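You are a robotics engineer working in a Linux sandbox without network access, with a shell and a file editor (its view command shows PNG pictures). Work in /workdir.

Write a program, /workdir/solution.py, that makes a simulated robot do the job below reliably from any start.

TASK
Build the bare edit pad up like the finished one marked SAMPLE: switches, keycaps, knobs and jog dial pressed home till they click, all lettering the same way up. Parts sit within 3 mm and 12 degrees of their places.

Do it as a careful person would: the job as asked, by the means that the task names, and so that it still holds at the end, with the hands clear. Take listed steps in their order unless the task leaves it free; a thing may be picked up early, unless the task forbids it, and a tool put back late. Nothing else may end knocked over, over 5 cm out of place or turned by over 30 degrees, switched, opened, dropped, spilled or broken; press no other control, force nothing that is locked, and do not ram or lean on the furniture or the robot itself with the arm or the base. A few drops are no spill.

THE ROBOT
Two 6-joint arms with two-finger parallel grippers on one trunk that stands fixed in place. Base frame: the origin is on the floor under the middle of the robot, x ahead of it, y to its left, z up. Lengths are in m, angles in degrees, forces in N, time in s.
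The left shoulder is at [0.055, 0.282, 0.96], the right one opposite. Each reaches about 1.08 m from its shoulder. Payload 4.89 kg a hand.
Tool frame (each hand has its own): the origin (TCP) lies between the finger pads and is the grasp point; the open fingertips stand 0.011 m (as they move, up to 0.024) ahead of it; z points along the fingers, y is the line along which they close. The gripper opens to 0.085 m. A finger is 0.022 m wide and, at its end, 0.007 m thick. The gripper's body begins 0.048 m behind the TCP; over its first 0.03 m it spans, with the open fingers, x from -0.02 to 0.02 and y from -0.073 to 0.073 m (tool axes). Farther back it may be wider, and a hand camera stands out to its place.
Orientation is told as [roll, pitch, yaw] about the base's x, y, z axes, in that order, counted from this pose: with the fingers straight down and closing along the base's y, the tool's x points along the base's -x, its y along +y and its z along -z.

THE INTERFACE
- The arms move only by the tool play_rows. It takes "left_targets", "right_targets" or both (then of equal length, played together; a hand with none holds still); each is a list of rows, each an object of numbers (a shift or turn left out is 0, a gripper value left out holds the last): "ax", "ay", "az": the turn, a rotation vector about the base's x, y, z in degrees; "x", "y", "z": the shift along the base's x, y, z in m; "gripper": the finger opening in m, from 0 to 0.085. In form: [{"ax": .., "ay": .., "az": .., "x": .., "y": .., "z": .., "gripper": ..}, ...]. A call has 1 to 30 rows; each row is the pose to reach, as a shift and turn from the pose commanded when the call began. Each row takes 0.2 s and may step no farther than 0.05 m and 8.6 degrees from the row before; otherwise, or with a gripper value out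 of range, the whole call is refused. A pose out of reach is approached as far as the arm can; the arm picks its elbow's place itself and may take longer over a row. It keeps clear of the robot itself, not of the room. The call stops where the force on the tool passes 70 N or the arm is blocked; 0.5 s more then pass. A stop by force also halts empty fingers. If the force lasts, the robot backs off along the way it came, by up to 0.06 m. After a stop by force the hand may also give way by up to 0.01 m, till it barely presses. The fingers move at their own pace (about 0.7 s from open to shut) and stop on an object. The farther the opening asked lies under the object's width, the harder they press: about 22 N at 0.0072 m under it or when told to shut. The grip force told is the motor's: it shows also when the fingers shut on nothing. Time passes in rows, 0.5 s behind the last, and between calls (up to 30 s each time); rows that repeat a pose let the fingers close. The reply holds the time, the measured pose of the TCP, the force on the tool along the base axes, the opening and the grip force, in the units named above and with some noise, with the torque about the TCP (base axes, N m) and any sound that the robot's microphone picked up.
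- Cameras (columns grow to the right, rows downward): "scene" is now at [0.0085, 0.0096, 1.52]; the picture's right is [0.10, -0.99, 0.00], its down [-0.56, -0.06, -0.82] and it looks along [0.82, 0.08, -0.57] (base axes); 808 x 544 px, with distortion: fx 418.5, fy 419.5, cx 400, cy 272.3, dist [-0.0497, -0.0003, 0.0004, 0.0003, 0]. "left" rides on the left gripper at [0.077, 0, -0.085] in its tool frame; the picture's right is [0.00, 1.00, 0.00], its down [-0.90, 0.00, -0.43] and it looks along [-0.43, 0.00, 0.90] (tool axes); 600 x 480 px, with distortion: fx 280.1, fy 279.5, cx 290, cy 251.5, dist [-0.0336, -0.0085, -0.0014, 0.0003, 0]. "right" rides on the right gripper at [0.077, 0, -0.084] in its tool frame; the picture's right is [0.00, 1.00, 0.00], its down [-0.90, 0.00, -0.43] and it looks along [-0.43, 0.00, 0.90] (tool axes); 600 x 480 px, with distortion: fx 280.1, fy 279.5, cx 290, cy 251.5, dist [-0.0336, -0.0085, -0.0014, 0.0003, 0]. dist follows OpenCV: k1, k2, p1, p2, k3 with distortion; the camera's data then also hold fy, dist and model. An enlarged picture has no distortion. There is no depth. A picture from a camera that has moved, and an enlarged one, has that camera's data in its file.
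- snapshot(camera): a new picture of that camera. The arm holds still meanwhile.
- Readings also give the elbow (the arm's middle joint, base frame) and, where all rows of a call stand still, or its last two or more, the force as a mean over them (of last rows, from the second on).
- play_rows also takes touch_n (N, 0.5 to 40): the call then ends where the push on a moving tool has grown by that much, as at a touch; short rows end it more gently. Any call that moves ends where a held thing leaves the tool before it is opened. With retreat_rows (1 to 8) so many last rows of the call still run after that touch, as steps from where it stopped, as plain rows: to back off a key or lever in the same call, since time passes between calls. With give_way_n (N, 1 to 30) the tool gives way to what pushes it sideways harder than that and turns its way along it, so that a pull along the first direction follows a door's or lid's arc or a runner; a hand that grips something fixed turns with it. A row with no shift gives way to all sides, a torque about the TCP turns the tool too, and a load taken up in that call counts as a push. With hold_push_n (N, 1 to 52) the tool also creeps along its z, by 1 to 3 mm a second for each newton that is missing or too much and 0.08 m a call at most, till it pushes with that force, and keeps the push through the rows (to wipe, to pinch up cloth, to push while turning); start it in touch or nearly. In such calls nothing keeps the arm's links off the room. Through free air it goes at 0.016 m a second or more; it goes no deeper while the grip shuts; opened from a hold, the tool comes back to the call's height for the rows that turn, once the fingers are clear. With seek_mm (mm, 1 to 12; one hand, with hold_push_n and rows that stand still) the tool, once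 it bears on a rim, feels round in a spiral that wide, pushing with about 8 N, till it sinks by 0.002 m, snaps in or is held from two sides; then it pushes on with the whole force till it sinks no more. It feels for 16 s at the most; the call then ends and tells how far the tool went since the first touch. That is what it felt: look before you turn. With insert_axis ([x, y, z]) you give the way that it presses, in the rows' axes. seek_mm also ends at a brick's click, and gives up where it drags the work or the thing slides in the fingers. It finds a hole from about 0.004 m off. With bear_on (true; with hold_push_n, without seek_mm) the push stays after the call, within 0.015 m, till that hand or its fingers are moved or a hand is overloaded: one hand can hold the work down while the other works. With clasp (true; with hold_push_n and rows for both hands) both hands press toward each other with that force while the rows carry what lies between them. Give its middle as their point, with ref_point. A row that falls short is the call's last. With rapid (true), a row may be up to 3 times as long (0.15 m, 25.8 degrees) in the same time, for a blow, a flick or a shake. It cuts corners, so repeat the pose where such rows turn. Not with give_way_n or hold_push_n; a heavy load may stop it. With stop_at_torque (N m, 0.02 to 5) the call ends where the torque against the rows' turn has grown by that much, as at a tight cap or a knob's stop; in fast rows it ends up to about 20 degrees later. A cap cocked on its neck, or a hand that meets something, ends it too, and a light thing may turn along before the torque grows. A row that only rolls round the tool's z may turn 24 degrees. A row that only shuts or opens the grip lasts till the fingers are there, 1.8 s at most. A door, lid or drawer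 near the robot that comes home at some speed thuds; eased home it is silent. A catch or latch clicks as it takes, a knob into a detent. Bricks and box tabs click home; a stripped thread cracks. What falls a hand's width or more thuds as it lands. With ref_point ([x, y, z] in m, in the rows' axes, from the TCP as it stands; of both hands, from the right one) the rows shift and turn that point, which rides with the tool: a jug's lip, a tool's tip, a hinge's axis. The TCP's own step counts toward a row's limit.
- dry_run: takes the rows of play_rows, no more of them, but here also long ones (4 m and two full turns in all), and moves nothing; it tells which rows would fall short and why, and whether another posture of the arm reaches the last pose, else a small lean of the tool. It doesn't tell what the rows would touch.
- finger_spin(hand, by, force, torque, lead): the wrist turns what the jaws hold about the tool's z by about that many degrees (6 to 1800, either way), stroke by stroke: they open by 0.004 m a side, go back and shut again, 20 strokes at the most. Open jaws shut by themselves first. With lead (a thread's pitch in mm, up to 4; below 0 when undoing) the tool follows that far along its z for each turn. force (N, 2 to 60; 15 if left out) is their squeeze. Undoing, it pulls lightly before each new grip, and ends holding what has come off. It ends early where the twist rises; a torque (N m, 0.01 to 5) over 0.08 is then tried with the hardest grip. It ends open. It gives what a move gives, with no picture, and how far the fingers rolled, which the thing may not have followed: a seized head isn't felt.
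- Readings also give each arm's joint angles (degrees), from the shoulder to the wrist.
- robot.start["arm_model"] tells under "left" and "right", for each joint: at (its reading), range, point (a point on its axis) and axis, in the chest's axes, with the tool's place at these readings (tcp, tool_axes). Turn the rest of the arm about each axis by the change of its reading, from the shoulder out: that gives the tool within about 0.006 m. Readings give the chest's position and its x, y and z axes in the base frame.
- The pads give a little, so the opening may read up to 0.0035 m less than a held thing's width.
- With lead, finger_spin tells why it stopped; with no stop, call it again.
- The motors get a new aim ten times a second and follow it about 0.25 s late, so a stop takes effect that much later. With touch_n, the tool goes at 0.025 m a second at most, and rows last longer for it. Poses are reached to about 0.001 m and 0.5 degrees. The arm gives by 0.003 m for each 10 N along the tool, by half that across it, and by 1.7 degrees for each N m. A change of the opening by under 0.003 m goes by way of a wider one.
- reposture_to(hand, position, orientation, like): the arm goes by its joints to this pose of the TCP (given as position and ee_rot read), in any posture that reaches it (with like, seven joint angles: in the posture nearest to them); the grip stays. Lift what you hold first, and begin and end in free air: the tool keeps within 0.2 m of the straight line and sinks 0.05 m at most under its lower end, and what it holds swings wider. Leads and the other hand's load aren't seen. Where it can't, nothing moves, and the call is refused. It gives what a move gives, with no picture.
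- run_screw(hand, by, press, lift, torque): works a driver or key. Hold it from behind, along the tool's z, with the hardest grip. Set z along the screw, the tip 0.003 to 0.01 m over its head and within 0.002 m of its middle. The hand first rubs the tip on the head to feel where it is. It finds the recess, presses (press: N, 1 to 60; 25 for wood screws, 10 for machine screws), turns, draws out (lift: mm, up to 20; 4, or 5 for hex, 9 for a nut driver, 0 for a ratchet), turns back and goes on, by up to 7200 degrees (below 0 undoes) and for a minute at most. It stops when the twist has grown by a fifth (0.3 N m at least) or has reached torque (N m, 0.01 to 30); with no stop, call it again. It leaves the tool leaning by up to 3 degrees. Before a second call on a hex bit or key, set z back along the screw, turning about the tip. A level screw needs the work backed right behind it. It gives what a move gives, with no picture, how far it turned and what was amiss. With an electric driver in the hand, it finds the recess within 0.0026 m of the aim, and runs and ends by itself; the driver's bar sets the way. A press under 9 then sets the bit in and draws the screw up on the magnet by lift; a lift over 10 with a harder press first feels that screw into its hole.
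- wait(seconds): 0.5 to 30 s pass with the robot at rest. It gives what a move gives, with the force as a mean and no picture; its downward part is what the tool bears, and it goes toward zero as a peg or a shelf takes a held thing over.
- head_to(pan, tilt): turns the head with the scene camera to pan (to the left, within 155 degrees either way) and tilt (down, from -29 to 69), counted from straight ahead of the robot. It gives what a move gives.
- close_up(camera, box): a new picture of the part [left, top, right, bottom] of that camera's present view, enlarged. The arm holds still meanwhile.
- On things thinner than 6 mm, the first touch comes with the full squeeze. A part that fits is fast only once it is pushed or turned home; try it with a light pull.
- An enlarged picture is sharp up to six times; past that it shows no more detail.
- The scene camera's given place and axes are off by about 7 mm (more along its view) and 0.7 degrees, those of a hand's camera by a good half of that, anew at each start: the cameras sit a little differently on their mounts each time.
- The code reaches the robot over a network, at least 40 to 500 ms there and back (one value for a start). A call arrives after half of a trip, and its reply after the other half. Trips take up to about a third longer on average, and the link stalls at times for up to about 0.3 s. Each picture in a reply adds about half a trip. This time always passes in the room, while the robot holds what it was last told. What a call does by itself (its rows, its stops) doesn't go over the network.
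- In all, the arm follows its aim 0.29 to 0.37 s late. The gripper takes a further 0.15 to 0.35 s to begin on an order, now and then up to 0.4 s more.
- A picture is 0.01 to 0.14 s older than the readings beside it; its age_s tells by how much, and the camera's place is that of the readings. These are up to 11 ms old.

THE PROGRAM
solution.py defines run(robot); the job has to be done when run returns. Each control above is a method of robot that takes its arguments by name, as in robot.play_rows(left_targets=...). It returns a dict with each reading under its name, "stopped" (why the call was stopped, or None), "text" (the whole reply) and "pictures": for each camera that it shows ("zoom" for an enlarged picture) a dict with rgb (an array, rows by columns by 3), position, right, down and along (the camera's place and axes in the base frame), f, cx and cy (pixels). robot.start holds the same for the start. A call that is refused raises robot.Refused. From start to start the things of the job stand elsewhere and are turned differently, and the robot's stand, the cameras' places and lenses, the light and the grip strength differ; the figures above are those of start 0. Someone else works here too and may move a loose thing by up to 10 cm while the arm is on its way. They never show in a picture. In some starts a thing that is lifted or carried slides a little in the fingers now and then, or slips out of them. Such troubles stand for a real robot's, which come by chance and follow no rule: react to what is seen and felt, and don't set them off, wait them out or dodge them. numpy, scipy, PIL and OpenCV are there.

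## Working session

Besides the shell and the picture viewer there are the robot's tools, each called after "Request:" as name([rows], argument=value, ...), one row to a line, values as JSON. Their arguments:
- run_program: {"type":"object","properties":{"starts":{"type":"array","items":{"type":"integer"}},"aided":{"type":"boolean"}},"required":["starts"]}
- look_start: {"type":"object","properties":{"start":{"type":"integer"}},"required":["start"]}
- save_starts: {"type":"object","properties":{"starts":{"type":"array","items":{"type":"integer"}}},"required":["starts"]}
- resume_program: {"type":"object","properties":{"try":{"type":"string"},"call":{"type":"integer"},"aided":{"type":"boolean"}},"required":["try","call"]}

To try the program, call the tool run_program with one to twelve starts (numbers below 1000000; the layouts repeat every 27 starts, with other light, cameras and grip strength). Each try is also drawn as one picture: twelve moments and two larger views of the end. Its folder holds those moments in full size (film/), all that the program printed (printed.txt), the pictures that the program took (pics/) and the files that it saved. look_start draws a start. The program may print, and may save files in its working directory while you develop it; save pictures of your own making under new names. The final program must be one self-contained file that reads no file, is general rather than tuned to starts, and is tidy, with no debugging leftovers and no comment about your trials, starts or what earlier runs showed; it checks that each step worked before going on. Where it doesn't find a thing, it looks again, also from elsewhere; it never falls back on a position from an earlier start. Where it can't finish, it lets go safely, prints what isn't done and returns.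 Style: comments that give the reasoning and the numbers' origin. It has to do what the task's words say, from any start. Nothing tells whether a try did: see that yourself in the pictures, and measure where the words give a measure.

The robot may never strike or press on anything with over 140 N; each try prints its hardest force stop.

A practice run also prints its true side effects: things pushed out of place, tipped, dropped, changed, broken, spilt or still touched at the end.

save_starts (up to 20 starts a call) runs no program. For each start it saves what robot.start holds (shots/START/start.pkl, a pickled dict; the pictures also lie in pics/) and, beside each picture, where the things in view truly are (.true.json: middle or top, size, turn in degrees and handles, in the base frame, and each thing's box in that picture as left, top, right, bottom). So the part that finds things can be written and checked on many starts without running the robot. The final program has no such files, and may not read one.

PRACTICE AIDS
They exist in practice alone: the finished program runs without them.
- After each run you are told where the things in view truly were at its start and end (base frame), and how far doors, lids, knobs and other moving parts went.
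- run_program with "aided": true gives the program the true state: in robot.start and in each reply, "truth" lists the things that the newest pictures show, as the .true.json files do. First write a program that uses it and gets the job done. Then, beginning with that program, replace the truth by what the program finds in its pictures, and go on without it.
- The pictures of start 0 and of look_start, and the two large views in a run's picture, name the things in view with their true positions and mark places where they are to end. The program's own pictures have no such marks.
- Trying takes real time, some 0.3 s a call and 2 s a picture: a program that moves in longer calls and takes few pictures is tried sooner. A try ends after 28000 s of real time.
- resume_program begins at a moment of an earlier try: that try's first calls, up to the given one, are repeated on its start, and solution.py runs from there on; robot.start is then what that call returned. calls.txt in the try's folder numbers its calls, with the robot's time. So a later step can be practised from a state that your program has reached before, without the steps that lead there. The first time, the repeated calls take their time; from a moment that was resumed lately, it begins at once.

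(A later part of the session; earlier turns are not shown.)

View /workdir/pics/a.png

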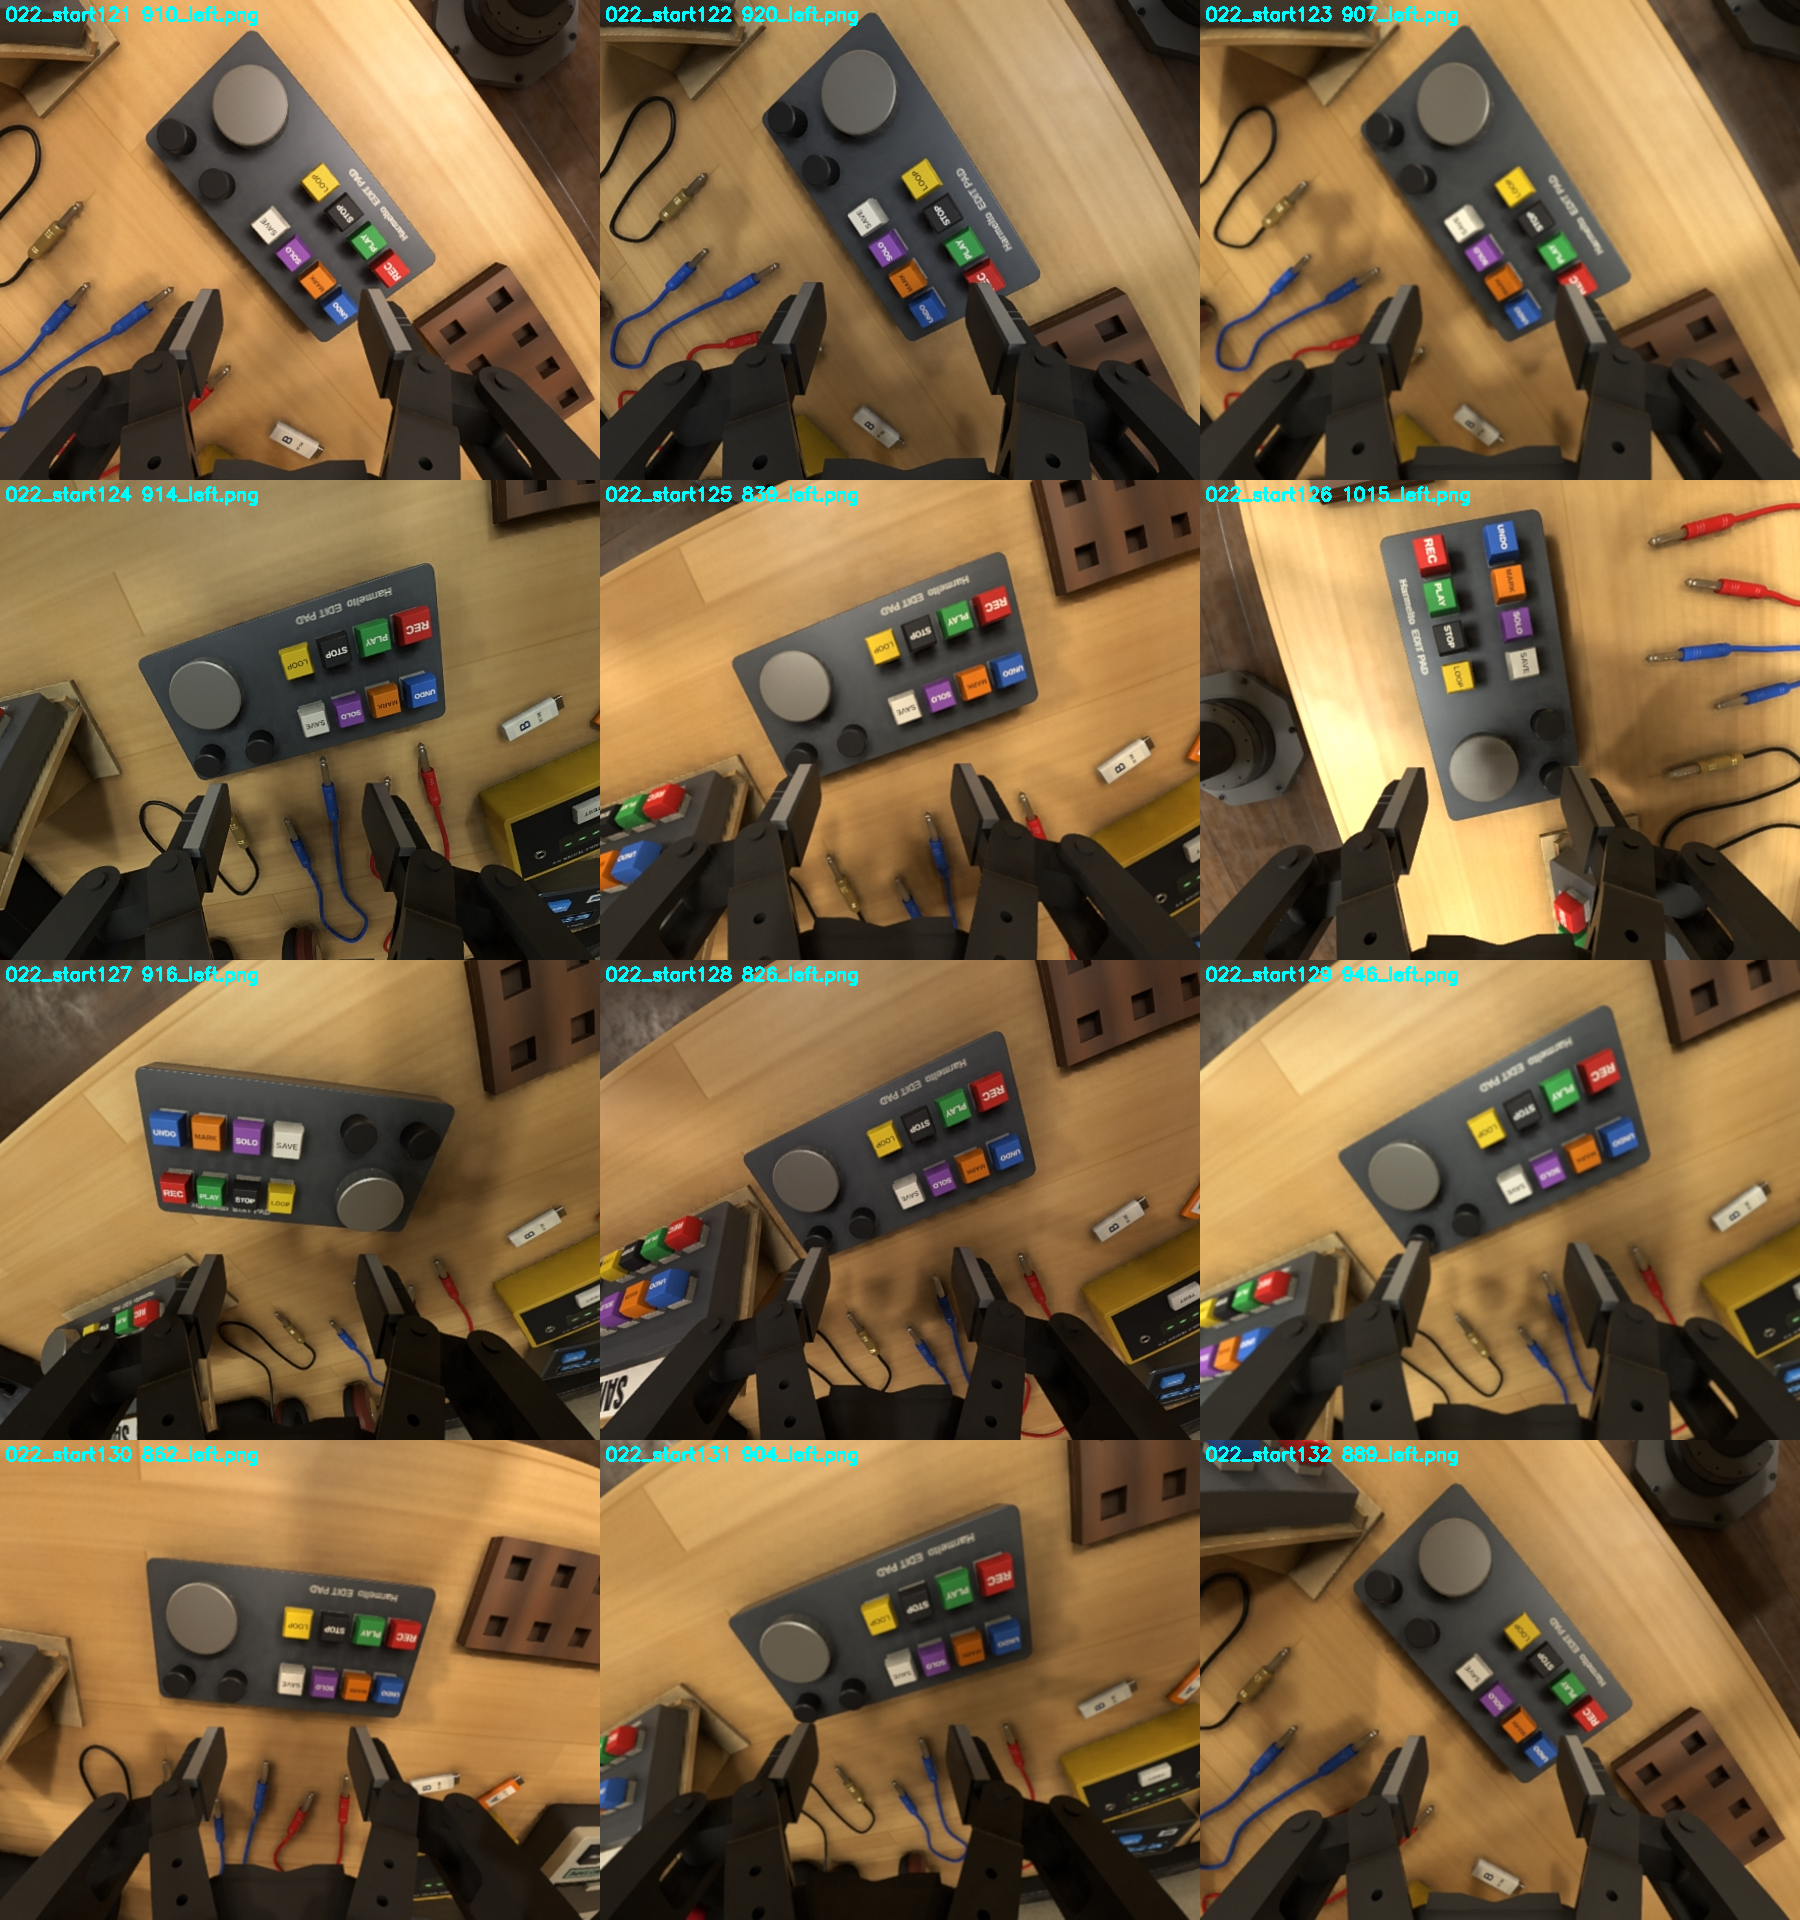

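```bash
cd /workdir && cat src/a_geometry.py src/b_shapes.py src/bb_kit.py src/c_view.py
```

```text
import itertools
from contextlib import suppress
from dataclasses import dataclass, replace
from functools import cached_property, lru_cache

import cv2
import numpy as np
from scipy import ndimage
from scipy.optimize import least_squares
from scipy.spatial import ConvexHull
from scipy.spatial.transform import Rotation

# ----------------------------------------------------------------------------
# Geometry. Lengths are in m, angles in degrees, poses are 4 x 4 matrices.
# ----------------------------------------------------------------------------

MM = 0.001
X, Y, UP = np.eye(3)
DOWNWARD = np.diag([-1.0, 1.0, -1.0])  # the tool's axes at roll, pitch, yaw 0


def turn(rotation_vector):
    return Rotation.from_rotvec(rotation_vector, degrees=True).as_matrix()


def turn_of(axes):
    return Rotation.from_matrix(axes).as_rotvec(degrees=True)


def norm(vectors):
    return np.linalg.norm(vectors, axis=-1)


def unit(vectors):
    return vectors / np.maximum(norm(vectors), 1e-12)[..., None]


def wrap(angle):
    return (angle + 180) % 360 - 180


def angle_between(a, b):
    return np.degrees(np.arccos(np.clip(unit(a) @ unit(b), -1, 1)))


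def heading(vector):
    return np.degrees(np.arctan2(vector[1], vector[0]))


def pose_of(place=(0, 0, 0), axes=np.eye(3)):
    pose = np.eye(4)
    pose[:3, :3], pose[:3, 3] = axes, place
    return pose


def shifted(pose, by):
    return pose_of(pose[:3, 3] + by, pose[:3, :3])


def inverse(pose):
    return np.linalg.inv(pose)


def tilt_of(pose):
    return angle_between(pose[:3, 2], UP)


def spun(pose, angle):
    return pose @ pose_of(axes=turn(UP * angle))


def apply(pose, points):
    return np.asarray(points) @ pose[:3, :3].T + pose[:3, 3]


def apply_each(poses, points):
    return points @ np.swapaxes(poses[..., :3, :3], -1, -2) + poses[..., None, :3, 3]


def crossing(eyes, points):
    """The point nearest to the lines from each eye through its point."""
    across = [np.eye(3) - np.outer(ray, ray) for ray in unit(np.subtract(points, eyes))]
    return np.linalg.lstsq(sum(across), sum(map(np.dot, across, points)), rcond=None)[0]


def ramp(values, zero, one):
    return np.clip((values - zero) / (one - zero), 0, 1)


def lattice(*axes):
    return np.array(list(itertools.product(*axes)), float)


def grid(reach, step, first=X, second=Y):
    """Offsets on a square grid in the plane of two directions, out to a radius."""
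    ticks = np.arange(-round(reach / step), round(reach / step) + 1) * step
    offsets = (ticks[:, None, None] * first + ticks[:, None] * second).reshape(-1, 3)
    return offsets[norm(offsets) <= reach + step / 2]


# ----------------------------------------------------------------------------
# Shapes
# ----------------------------------------------------------------------------

@dataclass
class Shape:
    """Convex bodies, given by points on their edges and faces."""
    edges: np.ndarray    # rows: point, direction, and the normal if it is on a round wall
    faces: np.ndarray    # rows: point, normal scaled by the area, colour number
    hulls: list          # each body's corners
    planes: list         # each body's bounding planes

    def __add__(self, other):
        return Shape(np.vstack([self.edges, other.edges]), np.vstack([self.faces, other.faces]),
                     self.hulls + other.hulls, self.planes + other.planes)

    def at(self, place):
        return Shape(self.edges + np.pad(place, (0, 6)), self.faces + np.pad(place, (0, 4)),
                     [hull + place for hull in self.hulls],
                     [p - np.outer(p[:, :3] @ place, [0, 0, 0, 1]) for p in self.planes])

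    @cached_property
    def corners(self):
        return np.vstack(self.hulls)

    @cached_property
    def middle(self):
        return (self.corners.min(0) + self.corners.max(0)) / 2

    def in_sight(self, points, eye):
        """Whether the ray from each point to the eye misses all bodies. They are
        shrunk a little, so that a body's own near surface hides nothing."""
        clear = np.ones(len(points), bool)
        for planes in self.planes:
            outside = points @ planes[:, :3].T + planes[:, 3] + 0.1 * MM
            rate = (eye - points) @ planes[:, :3].T + 1e-12
            meets = -outside / rate
            enters = np.where(rate < 0, meets, 0).max(1).clip(0)
            clear &= enters >= np.where(rate > 0, meets, 1).min(1)
        return clear

    def edges_seen(self, eye):
        points, directions, normals = np.hsplit(self.edges, 3)
        # A round wall makes an edge only where the view grazes it.
        seen = np.abs((normals * unit((eye - points) * [1, 1, 0])).sum(1)) < np.sin(np.pi / ROUND)
        seen[seen] = self.in_sight(points[seen], eye)
        return points[seen], directions[seen]

    def resting(self, axes):
        """The pose with these axes that has the middle over the origin and the
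        lowest corner level with it."""
        place = -axes @ self.middle
        place[2] = -(self.corners @ axes[2]).min()
        return pose_of(place, axes)


# Hues as log(red / green) and log(green / blue), less those of the desk's wood:
# that takes out the camera's colour cast and most of the shading.
HUES = {"red": (0.9, -0.3), "orange": (0.35, 0.75), "yellow": (-0.08, 0.85),
        "green": (-1.0, 0.2), "blue": (-0.7, -1.02), "purple": (0.23, -1.1)}
NEUTRAL = (-0.2, -0.42)
COLOURS = [*HUES, "white", "black", "grey"]
ROUND = 24  # sides of a round body


def body(colour, rings, sides=4, soft=(), longer=0.0, pitch=2.0, blunt=1.0):
    """An upright square or round body from rings of (half width, height), in mm.
    One ring alone is a printed patch. `soft` rings make no visible edge; nor do
    the last `blunt` mm before a corner. `longer` adds to the half width in x."""
    angles = (np.arange(sides) + 0.5) * 2 * np.pi / sides
    outward = np.column_stack([np.cos(angles), np.sin(angles), np.zeros(sides)])
    if sides == 4:
        outward = np.sign(outward)
    loops = np.array([outward * [half + longer, half, 0] + UP * z for half, z in rings])
    edges = []

    def add_edge(a, b, spare, normal=(0, 0, 0)):
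        length = norm(b - a) - 2 * spare
        count = max(1, round(length / pitch))
        for along in spare + (np.arange(count) + 0.5) / count * length:
            edges.append(np.r_[(a + unit(b - a) * along) * MM, unit(b - a), normal])

    for loop in np.delete(loops, soft, axis=0):
        for a, b, out in zip(loop, np.roll(loop, 1, axis=0), outward):
            if sides < ROUND:
                add_edge(a, b, blunt)
            else:
                edges.append(np.r_[a * MM, np.cross(UP, out), 0, 0, 0])
    for lower, upper in zip(loops, loops[1:]):
        for a, b, out in zip(lower, upper, outward):
            if b[2] - a[2] > pitch and blunt <= pitch / 2:
                add_edge(a, b, 0, out * (sides == ROUND))

    panels = []  # four-cornered; the ends are covered by a band round their middle
    bands = [loops[0] * [0.5, 0.5, 1], *loops, loops[-1] * [0.5, 0.5, 1]]
    for lower, upper in zip(bands, bands[1:]):
        a, b = (lower + upper) / 2, np.roll(lower + upper, 1, axis=0) / 2
        panels += [np.column_stack([(a + share * (b - a)) * MM, np.cross(upper - lower, b - a),
                                    np.full(sides, COLOURS.index(colour))])
                   for share in (0.2, 0.5, 0.8)]
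    hulls = [loops.reshape(-1, 3) * MM] if len(rings) > 1 else []
    return Shape(np.reshape(edges, (-1, 9)), np.vstack(panels), hulls,
                 [np.unique(ConvexHull(hull).equations.round(7), axis=0) for hull in hulls])


# ----------------------------------------------------------------------------
# The kit. Its sizes were measured in calibrated close-ups. A part's origin is
# the middle of its foot. The pad's is the middle of its top, with x along the
# lettering and y up it.
# ----------------------------------------------------------------------------

@dataclass(eq=False)
class Kind:
    name: str
    shape: Shape
    looks: list          # the share of each colour in its picture, for each way it may lie
    width: float         # between the fingers
    flank: tuple         # half length, foot and top (mm) of the side that a finger holds
    grip_step: int       # it can be gripped every so many degrees round its axis
    symmetry: int        # it is the same after this turn
    tipped: tuple        # the tilts at which it can lie, from its outline
    settling: float      # let go at this tilt, about half its tipping angle, it ends upright
    easy_lean: float     # a lean of the hand that still holds it well for pressing
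    home: float          # its foot's height over the pad's top when it is home
    stroke: float        # from there up to where it is clear of its socket or shaft
    lettering: np.ndarray = None
    bore: Shape = None   # the mouth of the hole in a round part's foot


SWITCH = Kind("switch",
              body("black", [(5.8, 0), (6.8, 1.2), (6.8, 5.35)], soft=[0])
              + body("white", [(7.8, 5.35), (7.8, 9.9), (6.0, 11.6)])
              + body("red", [(3.5, 11.6)])
              + body("red", [(1.6, 11.6), (1.6, 14.8)], soft=[0, 1], blunt=2),
              [{"white": 0.55, "red": 0.15}, {"white": 0.25, "black": 0.5}],
              15.6 * MM, (7.8, 5.35, 9.9), 90, 90, (90, 77, 141), 22, 8, -5.2 * MM, 5.2 * MM)


def round_part(name, colour, radius, height, bore, settling):
    """Sizes in mm; the top has a small chamfer."""
    wall, mouth = height - 0.9, body("black", [(bore, 0)], ROUND)
    return Kind(name, body(colour, [(radius, 0), (radius, wall), (radius - 0.95, height)], ROUND)
                + mouth, [{colour: 0.9}], 2 * radius * MM, (4.5, 0, wall),
                15, 15, (90, 180), settling, 15, 1.6 * MM, 10 * MM, bore=mouth)


KNOB = round_part("knob", "black", 9.45, 16.5, bore=3.05, settling=24)
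DIAL = round_part("jog dial", "grey", 21.95, 15.3, bore=4.05, settling=35)


def keycap(colour, lettering=None):
    return Kind(colour + " keycap", body(colour, [(8.8, 0), (8.8, 5.4), (7.57, 11.3)], soft=[1]),
                [{colour: 0.8}], 17.8 * MM, (8.8, 0, 5.4),
                90, 360, (92, 105, 180), 32, 10, 6.6 * MM, 3 * MM, lettering)


def shaft(radius, nut):
    return (body("grey", [(nut, 0), (nut, 1.7)], 6, soft=[0], blunt=0.5)
            + body("grey", [(radius, 0), (radius, 11.6)], ROUND, soft=[0, 1], blunt=2))


PAD_HEIGHT = 24.4 * MM
CASE = body("black", [(49.6, -24.4), (49.6, -0.3)], soft=[0], longer=44.9, pitch=4, blunt=8)
SOCKET = body("black", [(7.5, 0)], pitch=3)
SOCKETS = np.array([[-74 + 23 * i, y, 0] for y in (20, -20) for i in range(4)]) * MM
SHAFTS = np.array([[36, 29, 0], [74, 29, 0], [55, -17, 0]]) * MM
# The sample's stand and sign, in the sample's frame. The stand has the desk's
# colour, so that pictures alone would take it for free desk.
STAND = body("grey", [(72, -45), (72, 4)], longer=31).at(Y * 12 * MM)


@dataclass(eq=False)
class Seat:
    kind: Kind
    place: np.ndarray     # on the pad's top
    bare: Shape = None    # what shows there while the part is missing
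    under: object = None  # the seat that has to be filled first
    done: bool = False

    @property
    def foot(self):
        return self.place + UP * self.kind.home

    @property
    def middle(self):
        return self.foot + self.kind.shape.middle


def seats_for(keycaps, done=False):
    """The pad's seats in the order of the task: switches, keycaps, knobs, dial."""
    switches = [Seat(SWITCH, place, SOCKET, done=done) for place in SOCKETS]
    return (switches
            + [Seat(kind, s.place, under=s, done=done) for kind, s in zip(keycaps, switches)]
            + [Seat(KNOB, place, shaft(3, 6.45), done=done) for place in SHAFTS[:2]]
            + [Seat(DIAL, SHAFTS[2], shaft(4, 7.4), done=done)])


def pad_shape(seats):
    return sum([s.kind.shape.at(s.foot) if s.done else s.bare.at(s.place)
                for s in seats if s.done or s.bare], CASE)


# ----------------------------------------------------------------------------
# Pictures
# ----------------------------------------------------------------------------

class View:
    """A picture with its camera. `mount_error` leads from the camera's given pose
    to its true one, `wood` is the desk's shade as this camera sees it, and
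    `screens` are the corners of bodies that block the view."""

    def __init__(self, picture, mount_error=np.eye(4), wood=None, screens=()):
        self.wood = wood
        self.rgb = np.ascontiguousarray(picture["rgb"], np.uint8)
        axes = np.column_stack([picture[k] for k in ("right", "down", "along")])
        self.given = pose_of(picture["position"], Rotation.from_matrix(axes).as_matrix())
        self.pose = self.given @ mount_error
        self.focal = np.array([picture["f"], picture.get("fy", picture["f"])], float)
        self.centre = np.array([picture["cx"], picture["cy"]], float)
        self.dist = np.array(picture.get("dist", np.zeros(5)), float)
        self.size = np.array(self.rgb.shape[1::-1])
        self.logs = log_picture(self.rgb, 1.0)
        self.unhidden = np.ones(self.rgb.shape[:2], np.uint8)
        for corners in screens:
            self.hide(corners)

    def outline(self, corners):
        return cv2.convexHull(np.int32(self.project(corners).clip(-9999, 9999).round()))

    def hide(self, corners):
        if len(corners):
            cv2.fillConvexPoly(self.unhidden, self.outline(corners), 0)
            cv2.polylines(self.unhidden, [self.outline(corners)], True, 0, 7)

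    @property
    def eye(self):
        return self.pose[:3, 3]

    def scale_at(self, point):
        """Pixels per m at a point."""
        return self.focal[0] / max((point - self.eye) @ self.pose[:3, 2], 0.05)

    def project(self, points):
        local = (points - self.eye) @ self.pose[:3, :3]
        flat = local[..., :2] / np.maximum(local[..., 2:], 1e-4)
        if self.dist.any():
            # The polynomial folds back outside the picture, hence the limit.
            k1, k2, p1, p2, k3 = self.dist
            flat = np.clip(flat, -4, 4)
            r2 = np.minimum((flat ** 2).sum(-1, keepdims=True), 2.5)
            tangential = np.array([p2, p1])
            flat = flat * (1 + r2 * (k1 + r2 * (k2 + r2 * k3))
                           + 2 * (flat @ tangential)[..., None]) + r2 * tangential
        return self.centre + self.focal * flat

    def on_level(self, pixels, height):
        """Where the rays through pixels meet the level plane at a height."""
        flat = (np.reshape(pixels, (-1, 2)) - self.centre) / self.focal
        if self.dist.any():
            flat = cv2.undistortPoints(flat[:, None], np.eye(3), self.dist)[:, 0]
        rays = np.column_stack([flat, np.ones(len(flat))]) @ self.pose[:3, :3].T
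        return self.eye + rays * (height - self.eye[2]) / np.minimum(rays[:, 2:], -1e-3)

    def shows(self, pixels):
        inside = np.clip(pixels, 3, self.size - 4)
        columns, rows = inside.astype(int).T
        return np.all(inside == pixels, axis=-1) & (self.unhidden[rows, columns] > 0)

    def sample(self, image, points):
        """An image of this view's size, read at a two-dimensional array of points."""
        pixels = self.project(points).astype(np.float32)
        return cv2.remap(image, pixels, None, cv2.INTER_LINEAR)

    @cached_property
    def shades(self):
        """Each pixel's two log colour ratios and its log brightness."""
        logs = np.log(cv2.GaussianBlur(self.rgb.astype(np.float32), (0, 0), 0.8) + 8)
        return np.dstack([logs[..., :2] - logs[..., 1:], logs.mean(-1)])

    @cached_property
    def bare_desk(self):
        """Which pixels show the desk. Dark ones don't count: they may be the floor,
        or a glossy wall that mirrors the wood."""
        redness, warmth, light = tones(self.shades - self.wood)
        bare = (abs(redness) < 0.075) & (abs(warmth - 0.04) < 0.21) & (light > -0.75)
        return np.float32(bare * self.unhidden)

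    def covered_desk(self):
        """Which pixels can't show wood, however it is lit. Overexposed ones don't tell."""
        redness, warmth, _ = tones(self.shades - self.wood)
        foreign = (abs(redness) > 0.17) | (abs(warmth - 0.1) > 0.35)
        return np.float32(foreign * (self.rgb.max(-1) < 250) * self.unhidden)

    def shadow(self):
        """How the light at each pixel differs from the usual, judged by the wood near
        it or, where there is none, by all the wood in the picture."""
        shades = np.float32(self.shades - self.wood)[::8, ::8]
        redness, warmth, _ = tones(shades)
        wooden = (abs(redness) < 0.075) & (abs(warmth - 0.13) < 0.25)
        wooden = np.float32(wooden * self.unhidden[::8, ::8])[..., None]
        overall = (shades * wooden).mean((0, 1)) / (wooden.mean() + 0.03)
        near = ((ndimage.gaussian_filter(shades * wooden, (5, 5, 0)) + 0.02 * overall)
                / (ndimage.gaussian_filter(wooden, (5, 5, 0)) + 0.02))
        return cv2.resize(near, tuple(self.size))

    @cached_property
    def masks(self):
        """For each colour, how well each pixel fits it (0 to 1). Gloss and shade
        shift the brightness, so white, grey and black overlap. Black goes on to 2,
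        so that a black part stands out from the dark pad."""
        shades = self.shades - self.wood - self.shadow() * [0.5, 0.5, 0.85]
        redness, warmth, light = tones(shades)
        nearest = np.argmin([norm(shades[..., :2] - hue)
                             for hue in (*HUES.values(), NEUTRAL, (0, 0))], axis=0)
        plain = (nearest >= len(HUES)) * ramp(redness, 0.14, 0.08)
        neutral = plain * ramp(warmth, -0.14, -0.24)
        masks = {name: nearest == number for number, name in enumerate(HUES)}
        masks["white"] = neutral * ramp(light, -0.45, -0.15)
        masks["grey"] = neutral * ramp(light, -0.85, -0.45)
        masks["black"] = np.maximum(neutral * np.interp(light, [-1.9, -0.85, -0.25], [2, 1, 0]),
                                    plain * ramp(light, -0.65, -1.05))
        return {name: np.float32(mask * self.unhidden) for name, mask in masks.items()}


def tones(shades):
    """Redness, warmth and lightness. The desk and all greys lie on one line of hues;
    redness is the distance from that line."""
    return shades[..., 0] - 0.45 * shades[..., 1], shades[..., 1], shades[..., 2]
```

```bash
cd /workdir && cat src/d_fit.py src/e_pad.py src/f_sample.py src/g_parts.py
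```

```text
# ----------------------------------------------------------------------------
# Fitting a shape's edges to pictures
# ----------------------------------------------------------------------------

FAINT = 0.02  # change of log brightness per pixel that wood grain and noise stay under


def log_picture(rgb, blur):
    """The offset keeps the grain of dark areas from looking like edges."""
    return cv2.GaussianBlur(np.log(rgb.astype(np.float32) + 25), (0, 0), blur)


def edge_pixels(view, shape, pose):
    """The shape's visible edge points, their pixels and the edges' normals there."""
    points, directions = shape.edges_seen(apply(inverse(pose), view.eye))
    pixels = view.project(apply(pose, points))
    along = unit(view.project(apply(pose, points + 0.1 * MM * directions)) - pixels)
    return points, pixels, along[:, ::-1] * [-1, 1]


def edge_scores(view, shape, poses, offsets, slack):
    """How well the picture bears out each pose at each offset. An edge counts if
    one of its direction lies within `slack` of it."""
    shrink = min(1.0, 1.5 / (slack * view.scale_at(poses[0][:3, 3])))
    small = cv2.resize(view.rgb, None, fx=shrink, fy=shrink, interpolation=cv2.INTER_AREA)
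    dv, du = np.gradient(log_picture(small, 0.7), axis=(0, 1))
    bins = 12
    across = np.array([norm(du * np.cos(a) + dv * np.sin(a))
                       for a in np.arange(bins) * np.pi / bins])
    across = (across - np.roll(across, bins // 2, axis=0)).clip(0)
    evidence = ndimage.maximum_filter(across / (across + 2 * FAINT), (1, 3, 3))
    # What is hidden or outside the picture speaks neither for nor against a pose.
    evidence = ndimage.gaussian_filter(evidence, (0, 0.8, 0.8)) - 0.3
    evidence *= cv2.resize(view.unhidden, small.shape[1::-1])
    evidence = np.pad(evidence, ((0, 0), (1, 1), (1, 1)))

    scores = []
    for pose in poses:
        points, _, normals = edge_pixels(view, shape, pose)
        thin = slice(None, None, len(points) // 250 + 1)
        slot = np.round(np.arctan2(*normals[thin].T[::-1]) * bins / np.pi).astype(int) % bins
        pixels = (view.project(apply(pose, points[thin]) + offsets[:, None]) + 0.5) * shrink + 1
        pixels = pixels.clip(0, np.array(evidence.shape[:0:-1]) - 1).astype(int)
        scores.append(evidence[slot, pixels[..., 1], pixels[..., 0]].mean(1))
    return np.array(scores)


def search(views, shape, poses, reach, step):
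    """Slides each pose to where it fits best within `reach`; gives (score, pose)."""
    offsets = grid(reach, step)
    scores = np.mean([edge_scores(view, shape, poses, offsets, step) for view in views], 0)
    return [(row.max(), shifted(pose, offsets[row.argmax()])) for row, pose in zip(scores, poses)]


def best_of(scored):
    return max(scored, key=lambda pair: pair[0])


def nearest_edges(view, shape, pose, reach):
    """For each visible edge point: the point, its normal in the picture, the way
    (pixels) along it to the likeliest edge, and how clear that edge is (0 to 1)."""
    points, pixels, normals = edge_pixels(view, shape, pose)
    reach = max(reach * view.scale_at(pose[:3, 3]), 1.2)
    seen = view.shows(pixels)
    points, pixels, normals = points[seen], pixels[seen], normals[seen]
    if not len(points):
        return points, normals, np.zeros(0), np.zeros(0)
    steps = np.arange(-round(4 * reach) - 2, round(4 * reach) + 3) * 0.5
    lines = (pixels[:, None] + steps[:, None] * normals[:, None]).astype(np.float32)
    slope = norm(np.gradient(cv2.remap(view.logs, lines, None, cv2.INTER_CUBIC,
                                       borderMode=cv2.BORDER_REPLICATE), 0.5, axis=1))
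    before, here, after = slope[:, :-2], slope[:, 1:-1], slope[:, 2:]
    clarity = here ** 2 / (here ** 2 + FAINT ** 2) * (here > before) * (here >= after)
    liking = clarity * here ** 0.3 * np.exp(-0.5 * (steps[1:-1] / reach) ** 2)
    peak = np.arange(len(points)), liking.argmax(1)
    bend = np.minimum(before[peak] - 2 * here[peak] + after[peak], -1e-9)
    ways = steps[1:-1][peak[1]] + np.clip(0.25 * (before[peak] - after[peak]) / bend, -0.3, 0.3)
    return points, normals, ways, clarity[peak]


def agreement(view, shape, pose, slack=0.3 * MM):
    """The share of the shape's visible edges that the picture shows in place."""
    _, _, ways, clarity = nearest_edges(view, shape, pose, slack)
    slack = max(slack * view.scale_at(pose[:3, 3]), 1.0)
    return (clarity * np.exp(-0.5 * (ways / slack) ** 2)).sum() / max(len(ways), 30)


def colour_agreement(view, shape, pose):
    """The share of the shape's picture that has the right colour."""
    eye = apply(inverse(pose), view.eye)
    faces = shape.faces[shape.in_sight(shape.faces[:, :3], eye)]
    areas = abs(faces[:, 3:6] @ unit(eye))
    points = apply(pose, faces[None, :, :3])
    return sum(view.sample(view.masks[COLOURS[int(colour)]], points)[0].clip(0, 1)
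               @ (areas * (faces[:, 6] == colour))
               for colour in np.unique(faces[:, 6])) / areas.sum()


def refine(views, shape, pose, slides=(X, Y), turns=(UP,), reach=1.0 * MM):
    """Draws a nearly right pose onto the pictures' edges, moving it only along
    `slides` and about `turns`. The reach narrows as the fit closes in."""
    radius = norm(shape.edges[:, :3]).max()

    def moved(x):  # all unknowns in mm, a turn as the way of the shape's rim
        spin = np.degrees(x[len(slides):] * MM / radius) @ np.reshape(turns, (-1, 3))
        return pose_of(pose[:3, 3] + x[:len(slides)] @ np.array(slides) * MM,
                       turn(spin) @ pose[:3, :3])

    nudges = np.eye(len(slides) + len(turns)) * 0.1
    for near in np.geomspace(reach, 0.25 * MM, 6):
        stiffness, pull = np.eye(len(nudges)) * 0.02, np.zeros(len(nudges))
        for view in views:
            points, normals, ways, clarity = nearest_edges(view, shape, pose, near)
            per_mm = view.scale_at(pose[:3, 3]) * MM
            pixels = view.project(apply(pose, points))
            rates = np.array([((view.project(apply(moved(x), points)) - pixels) * normals).sum(1)
                              for x in nudges]) / (0.1 * per_mm)
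            weights = clarity / (1 + (ways / max(near / MM * per_mm, 1.0)) ** 2)
            stiffness += (rates * weights) @ rates.T
            pull += (rates * weights) @ ways / per_mm
        pose = moved(np.linalg.solve(stiffness, pull))
    return pose


# ----------------------------------------------------------------------------
# Finding the bare pad, and calibrating a camera on its sockets
# ----------------------------------------------------------------------------

BARE = pad_shape(seats_for([]))
HALF_TURN = pose_of(2 * SOCKETS.mean(0), turn(UP * 180))  # leaves the sockets' pattern as it is


def dark_squares(view):
    """Middles and sides of the dark patches that would be squares if they lay
    level, as they would measure 1 m below the camera."""
    grey = cv2.GaussianBlur(cv2.cvtColor(view.rgb, cv2.COLOR_RGB2GRAY), (0, 0), 0.7)
    found = []
    for level in np.geomspace(8, 200, 26):
        outlines, _ = cv2.findContours((grey < level).astype(np.uint8), cv2.RETR_LIST,
                                       cv2.CHAIN_APPROX_NONE)
        for outline in outlines:
            if not 80 < -cv2.contourArea(outline, oriented=True) < 20000:
                continue
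            flat = view.on_level(outline, view.eye[2] - 1)[:, :2].astype(np.float32) / MM
            sides = cv2.minAreaRect(flat)[1]
            moments = cv2.moments(flat)
            if min(sides) > 0.82 * max(sides) and moments["m00"] > 0.86 * np.prod(sides):
                middle = np.array([moments["m10"], moments["m01"]]) / moments["m00"]
                found.append(np.r_[middle, np.sqrt(moments["m00"])] * MM)
    # A square shows at many grey levels: keep the median of its outlines.
    found, squares = np.reshape(found, (-1, 3)), []
    while len(found):
        same = norm(found[:, :2] - found[0, :2]) < 0.3 * found[0, 2]
        squares.append(np.median(found[same], axis=0))
        found = found[~same]
    return np.reshape(squares, (-1, 3))


def find_sockets(view):
    """The bare pad's pose from the pattern of its sockets, and the pixel of each
    socket that shows (by its number); or None. The pattern's apparent size gives
    the height. It looks alike after a half turn, which the caller has to settle."""
    squares = dark_squares(view)
    if len(squares) < 6:
        return None
    spots = squares[:, :2] @ [1, 1j]
    pattern = SOCKETS[:, :2] @ [1, 1j]
    best = None
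    for (a, b), ends in itertools.product(itertools.permutations(range(len(spots)), 2),
                                          ((0, 3), (1, 2))):
        factor = (spots[b] - spots[a]) / (pattern[ends[1]] - pattern[ends[0]])
        if not 12 * MM < squares[a, 2] / abs(factor) < 17 * MM:
            continue
        expected = spots[a] + factor * (pattern - pattern[ends[0]])
        misses = np.abs(expected[:, None] - spots) / abs(factor)
        cost = np.minimum(misses.min(1), 2 * MM).sum()
        seen = misses.min(1) < 2 * MM
        if seen.sum() >= 7 and (best is None or cost < best[0]):
            best = cost, np.flatnonzero(seen), spots[misses.argmin(1)[seen]]
    if best is None:
        return None
    _, numbers, spots = best
    factor, origin = np.polyfit(pattern[numbers], spots, 1)
    below = view.eye[2] - 1
    place = view.eye + ([origin.real, origin.imag, below] - view.eye) / abs(factor)
    pixels = view.project(np.column_stack([spots.real, spots.imag, np.full(len(spots), below)]))
    return pose_of(place, turn(UP * np.angle(factor, deg=True))), dict(zip(numbers, pixels))


def half_turned(pad, sockets):
    """The other reading of the same pattern of sockets."""
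    return pad @ HALF_TURN, {len(SOCKETS) - 1 - n: pixel for n, pixel in sockets.items()}


def solve_mount(sightings, pad, pad_spread):
    """The camera's mount error and the pad's pose that explain the sockets in
    several views at once, and the miss left (m). `pad_spread` tells how well
    the pad's x, y, z (mm) and turn are known already."""
    def unpack(x):
        return (pose_of(x[:3] * MM, turn(x[3:6])),
                pad @ pose_of(x[6:9] * MM, turn(UP * x[9])))

    def misses(x):
        mount_error, pose = unpack(x)
        rows = []
        for view, sockets in sightings:
            view.pose = view.given @ mount_error
            expected = view.project(apply(pose, SOCKETS[list(sockets)]))
            rows.append((expected - list(sockets.values())) / view.scale_at(pose[:3, 3]))
        return np.concatenate(rows).ravel() / MM

    # A faint pull toward the given mount, scaled by its stated error.
    spread = np.r_[4, 4, 4, 0.4, 0.4, 0.4, pad_spread]
    x = least_squares(lambda x: np.r_[misses(x), 0.05 * x / spread], np.zeros(10),
                      loss="soft_l1", f_scale=0.15).x
    # Glare may spoil a socket or two; a whole view that doesn't fit still shows.
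    return (*unpack(x), np.percentile(np.abs(misses(x)), 92) * MM)


def wood_shade(view, pad):
    """The desk's shade: the median of a band round the pad, which is mostly bare."""
    band = grid(0.15, 5 * MM)
    band = band[(np.abs(band[:, :2]) > CASE.corners.max(0)[:2] + 10 * MM).any(1)]
    pixels = view.project(apply(pad, band - UP * PAD_HEIGHT))
    columns, rows = pixels[view.shows(pixels)].astype(int).T
    return np.median(view.shades[rows, columns], axis=0)


# ----------------------------------------------------------------------------
# Reading the sample
# ----------------------------------------------------------------------------

BLANK = keycap("grey")
FINISHED = pad_shape(seats_for([BLANK] * len(SOCKETS), done=True))


def coloured_blobs(view):
    """Pixel, size and hue number of each compact patch of a strong colour."""
    blobs = []
    for number, hue in enumerate(HUES):
        mask = cv2.morphologyEx(np.uint8(view.masks[hue]), cv2.MORPH_OPEN, np.ones((3, 3)))
        for outline in cv2.findContours(mask, cv2.RETR_EXTERNAL, cv2.CHAIN_APPROX_NONE)[0]:
            moments = cv2.moments(cv2.convexHull(outline))
            sides = cv2.minAreaRect(outline)[1]
            if moments["m00"] > 150 and min(sides) > 0.5 * max(sides):
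                blobs.append([moments["m10"] / moments["m00"], moments["m01"] / moments["m00"],
                              np.sqrt(moments["m00"]), number])
    return np.reshape(blobs, (-1, 4))


def sample_poses(view):
    """The poses of a finished pad that would put its keycaps on the picture's best
    two-by-four pattern of coloured patches. Such a flat pattern leaves a half
    turn and the sense of the tilt open."""
    blobs = coloured_blobs(view)
    pixels, sizes, patterns = blobs[:, :2], blobs[:, 2], []
    for a, b in itertools.permutations(range(len(blobs)), 2):
        along = pixels[b] - pixels[a]
        if not 0.8 < norm(along) / sizes[a] < 1.7:
            continue
        for offset in pixels - pixels[a]:
            down = offset - round(offset @ along / (along @ along)) * along
            steps = np.column_stack([along, down])
            if not 0.8 < np.linalg.det(steps) / (along @ along) < 2.4:
                continue
            exact = np.linalg.solve(steps, (pixels - pixels[a]).T).T
            misses = norm(exact - exact.round())
            for first in range(3):
                column, row = (exact.round() + [first, 0]).astype(int).T
                fits = (misses < 0.25) & np.isin(column, range(4)) & np.isin(row, range(2))
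                hues = len(set(blobs[fits, 3]))
                if hues >= 4 and len(set(row[fits])) == 2:  # glare may bleach a keycap or two
                    patterns.append((hues - abs(unit(along) @ unit(down)),
                                     (column + 4 * row)[fits], pixels[fits]))
    if not patterns:
        return []
    _, numbers, pixels = best_of(patterns)
    _, turns, places, _ = cv2.solvePnPGeneric(
        SOCKETS[numbers], (pixels - view.centre) / view.focal, np.eye(3), view.dist,
        flags=cv2.SOLVEPNP_IPPE)
    to_top = pose_of(-UP * BLANK.home - BLANK.shape.middle)
    poses = [view.pose @ pose_of(place.ravel(), turn(np.degrees(spin.ravel()))) @ to_top
             for spin, place in zip(turns, places) if np.isfinite(spin).all()]
    return poses + [pose @ HALF_TURN for pose in poses]


def fit_sample(view):
    """The sample's pose, or None if the picture doesn't show it clearly."""
    fits = [(0, None)]
    for pose in sample_poses(view):
        for reach in (4 * MM, 2 * MM):
            pose = refine([view], FINISHED, pose, (X, Y, UP), (X, Y, UP), reach)
        fits.append((agreement(view, FINISHED, pose), pose))
    score, pose = best_of(fits)
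    if score < 0.6:
        return None
    # Only the knobs settle the half turn, so both their possible places have to show.
    knobs = apply(pose, np.vstack([SHAFTS, apply(HALF_TURN, SHAFTS)]))
    return pose if view.shows(view.project(knobs)).all() else None


def cap_top(view, image, pose, half_width, half_height):
    """A keycap's top (half sizes in mm) as seen from straight above."""
    across, up = np.meshgrid(np.arange(-half_width, half_width, 0.15) * MM,
                             np.arange(half_height, -half_height, -0.15) * MM)
    top = np.dstack([across, up, np.full_like(up, 2 * BLANK.shape.middle[2])])
    return view.sample(image, apply(pose, top))


def read_keycaps(view, sample):
    """Colour and lettering of the sample's keycaps, in the order of the sockets."""
    keycaps, shades = [], np.float32(view.shades - view.wood)
    for place in SOCKETS:
        pose = sample @ pose_of(place + UP * BLANK.home)
        *hue, light = np.median(cap_top(view, shades, pose, 6.5, 6.5), axis=(0, 1))
        # A white keycap's lightness is about 0.5, a black one's -0.9.
        hues = {**HUES, "white" if light > -0.2 else "black": NEUTRAL}
        colour = min(hues, key=lambda name: norm(np.subtract(hue, hues[name])))
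        keycaps.append(keycap(colour, cap_top(view, view.logs, pose, 6.6, 3.5)))
    return keycaps


def lettering_match(view, kind, pose):
    """How well a keycap's top correlates with the sample's, which was seen less sharply."""
    top = cv2.GaussianBlur(cap_top(view, view.logs, pose, 7.8, 4.7), (0, 0), 2)
    return cv2.matchTemplate(top, kind.lettering, cv2.TM_CCOEFF_NORMED).max()


def lettering_up(views, kind, pose):
    """Of a keycap's four quarter turns, the one whose lettering reads most like
    the sample's; gives (correlation, pose)."""
    return best_of((np.mean([lettering_match(view, kind, turned) for view in views]), turned)
                   for turned in (spun(pose, angle) for angle in range(0, 360, 90)))


# ----------------------------------------------------------------------------
# Recognising loose parts
# ----------------------------------------------------------------------------

# Qualities of a fit. A thing that merely has a part's colour and width, such as a
# plug or a memory stick, shares three of its sides at most and stays under the second.
# A part that is there stays over the third, even in glare.
SURE_FIT, FAIR_FIT, POOR_FIT = 0.72, 0.64, 0.46
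UPRIGHT = 10  # a part tilted less than this stands on its foot


def ring_mean(layer, inner, outer):
    """The mean of a map in a ring round each cell; radii in cells."""
    ticks = np.arange(-int(outer), int(outer) + 1)
    distance = np.hypot(ticks, ticks[:, None])
    ring = np.float32((distance >= inner) & (distance <= outer))
    return cv2.filter2D(np.float32(layer), -1, ring / ring.sum())


def likeness(layer_of, kind, cell):
    """How far each cell of the colour maps has all of a part's colours within its
    size, against an even ground (1 for a good match). Its first look is the likeliest."""
    radius = kind.width / 2 / cell
    scores = []
    for look, likelihood in zip(kind.looks, (1, 0.7)):
        matches = []
        for colour, share in look.items():
            layer = layer_of(colour) / share
            ground, square = (ring_mean(layer ** n, 1.8 * radius, 2.4 * radius) for n in (1, 2))
            excess = ring_mean(layer, 0, radius) - ground - np.sqrt(abs(square - ground ** 2)) / 2
            matches.append(0.8 * excess.clip(0, 1) + 0.2 * excess.clip(0, 1.5))
        scores.append(likelihood * np.prod(matches, axis=0) ** (1 / len(look)))
    return np.max(scores, axis=0)


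def locate(views, kind, guess, heights):
    """The place near `guess`, at one of the heights, that has the part's colours
    in all views; gives (likeness, place)."""
    ticks = np.arange(-72, 73, 1.5) * MM
    offsets = lattice(ticks, ticks, [0]).reshape(len(ticks), len(ticks), 3)
    found = []
    for height in heights:
        points = offsets + [guess[0], guess[1], height]
        scores = np.mean([likeness(lambda colour: view.sample(view.masks[colour], points),
                                   kind, 1.5 * MM) for view in views], axis=0)
        scores *= ramp(norm(offsets), 50 * MM, 10 * MM)
        found.append((scores.max(), points.reshape(-1, 3)[scores.argmax()]))
    return best_of(found)


def spill(view, kind, pose):
    """How much of the part's colours goes on past its outline, beyond what the
    ground has of them all round."""
    outside = np.ones_like(view.unhidden)
    for hull in kind.shape.hulls:
        cv2.fillConvexPoly(outside, view.outline(apply(pose, hull)), 0)
    distance = cv2.distanceTransform(outside, cv2.DIST_L2, 3) / view.scale_at(pose[:3, 3])
    band = (distance > 0.7 * MM) & (distance < 2.2 * MM)
    values = np.max([view.masks[colour][band] for look in kind.looks for colour in look], axis=0)
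    values = values.clip(0, 1)
    return max(values.mean() - np.median(values), 0) if band.any() else 1


def fit_quality(views, kind, pose):
    """Mostly the share of edges in place. Each view may shift the part by the few
    tenths of a mm by which the views disagree."""
    shape = kind.shape
    edges, colour, spilt = np.mean(
        [(agreement(view, shape, refine([view], shape, pose, turns=(), reach=0.4 * MM)),
          colour_agreement(view, shape, pose), spill(view, kind, pose)) for view in views], axis=0)
    return edges - 0.6 * max(0.6 - colour, 0) - 0.6 * spilt


def poses_lying(views, kind, tilt, ground):
    """The few best poses of a part that lies with this tilt over a point of the ground."""
    poses = [shifted(kind.shape.resting(turn(UP * yaw) @ turn(Y * tilt)), ground)
             for yaw in np.arange(0, kind.grip_step if tilt % 180 == 0 else 360, 7.5)]
    scores, poses = map(np.array, zip(*search(views, kind.shape, poses, 7 * MM, 0.7 * MM)))
    peaks = np.flatnonzero(scores == ndimage.maximum_filter(scores, 7, mode="wrap"))
    return [refine(views, kind.shape, poses[n]) for n in peaks[np.argsort(-scores[peaks])[:4]]]


def poses_leaning(views, kind, middle):
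    """The best poses at any tilt and height. Each view places the part by itself;
    where their rays cross is where it lies."""
    shape, step = kind.shape, 15 if kind.grip_step == 90 else 10
    poses = [pose_of(middle, turn(UP * yaw) @ turn(Y * tilt) @ turn(UP * spin))
             @ pose_of(-shape.middle)
             for tilt in np.arange(step / 2, 180, step) for spin in range(0, kind.grip_step, 18)
             for yaw in np.arange(0, 360, step / np.sin(np.radians(tilt)))]
    placings = zip(*(search([view], shape, poses, 0.55 * kind.width, kind.width / 18)
                     for view in views))
    for placing in sorted(placings, key=lambda pairs: -sum(score for score, _ in pairs))[:16]:
        points = [apply(pose, shape.middle) for _, pose in placing]
        pose = shifted(placing[0][1], crossing([view.eye for view in views], points) - points[0])
        for reach in (1.5 * MM, 0.7 * MM):
            pose = refine(views, shape, pose, (X, Y, UP), (X, Y, UP), reach)
        yield pose


def judged(views, kind, pose, doubt=0.0):
    """(quality, kind, pose), with a keycap turned as its lettering says. Only an
    upright one shows lettering, which tells more than its outline does."""
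    quality = fit_quality(views, kind, pose) - doubt
    if kind.lettering is not None and tilt_of(pose) < UPRIGHT:
        correlation, pose = lettering_up(views, kind, pose)
        quality += np.interp(correlation, [0.4, 0.8], [-0.3, 0.1])
    return quality, kind, pose


def right_way_round(view, kind, pose):
    """A round part on its side has nearly the same outline end for end. An end that
    faces the camera settles it: the foot shows most of the bore's rim, the top little."""
    flipped = pose @ pose_of(2 * kind.shape.middle, turn(X * 180))
    facing, averted = sorted((pose, flipped), key=lambda each: norm(each[:3, 3] - view.eye))
    if angle_between(facing[:3, 2], facing[:3, 3] - view.eye) > 72:
        return pose
    return facing if agreement(view, kind.bore, facing, slack=0.6 * MM) > 0.55 else averted


def identify(views, wanted, kinds, middle, ground, has_room):
    """Which part lies at a place, and how; gives (quality, kind, pose). All kinds of a
    like colour compete, in every way they can rest on the ground. Only if none fits
    well is the wanted one tried on top of something, or leaning on it."""
    fits = [(0, None, None)]
    for kind in kinds:
        score, place = locate(views, kind, middle, [ground + kind.shape.middle[2]])
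        if kind is wanted or (score > 0.3 and norm((place - middle)[:2]) < 10 * MM):
            fits += [judged(views, kind, pose) for tilt in (0, *kind.tipped)
                     for pose in poses_lying(views, kind, tilt, np.r_[place[:2], ground])
                     if has_room(kind, pose)]
    if best_of(fits)[0] < SURE_FIT + 0.04:
        for pose in poses_leaning(views, wanted, middle):
            if has_room(wanted, pose):
                # More unknowns always gain a little, and what is high up is more
                # likely a control of some device.
                aloft = apply(pose, wanted.shape.corners)[:, 2].min() - ground
                doubt = np.interp(aloft / MM, [12, 30], [0.05, 0.15])
                fits.append(judged(views, wanted, pose, doubt))
    return best_of(fits)
```

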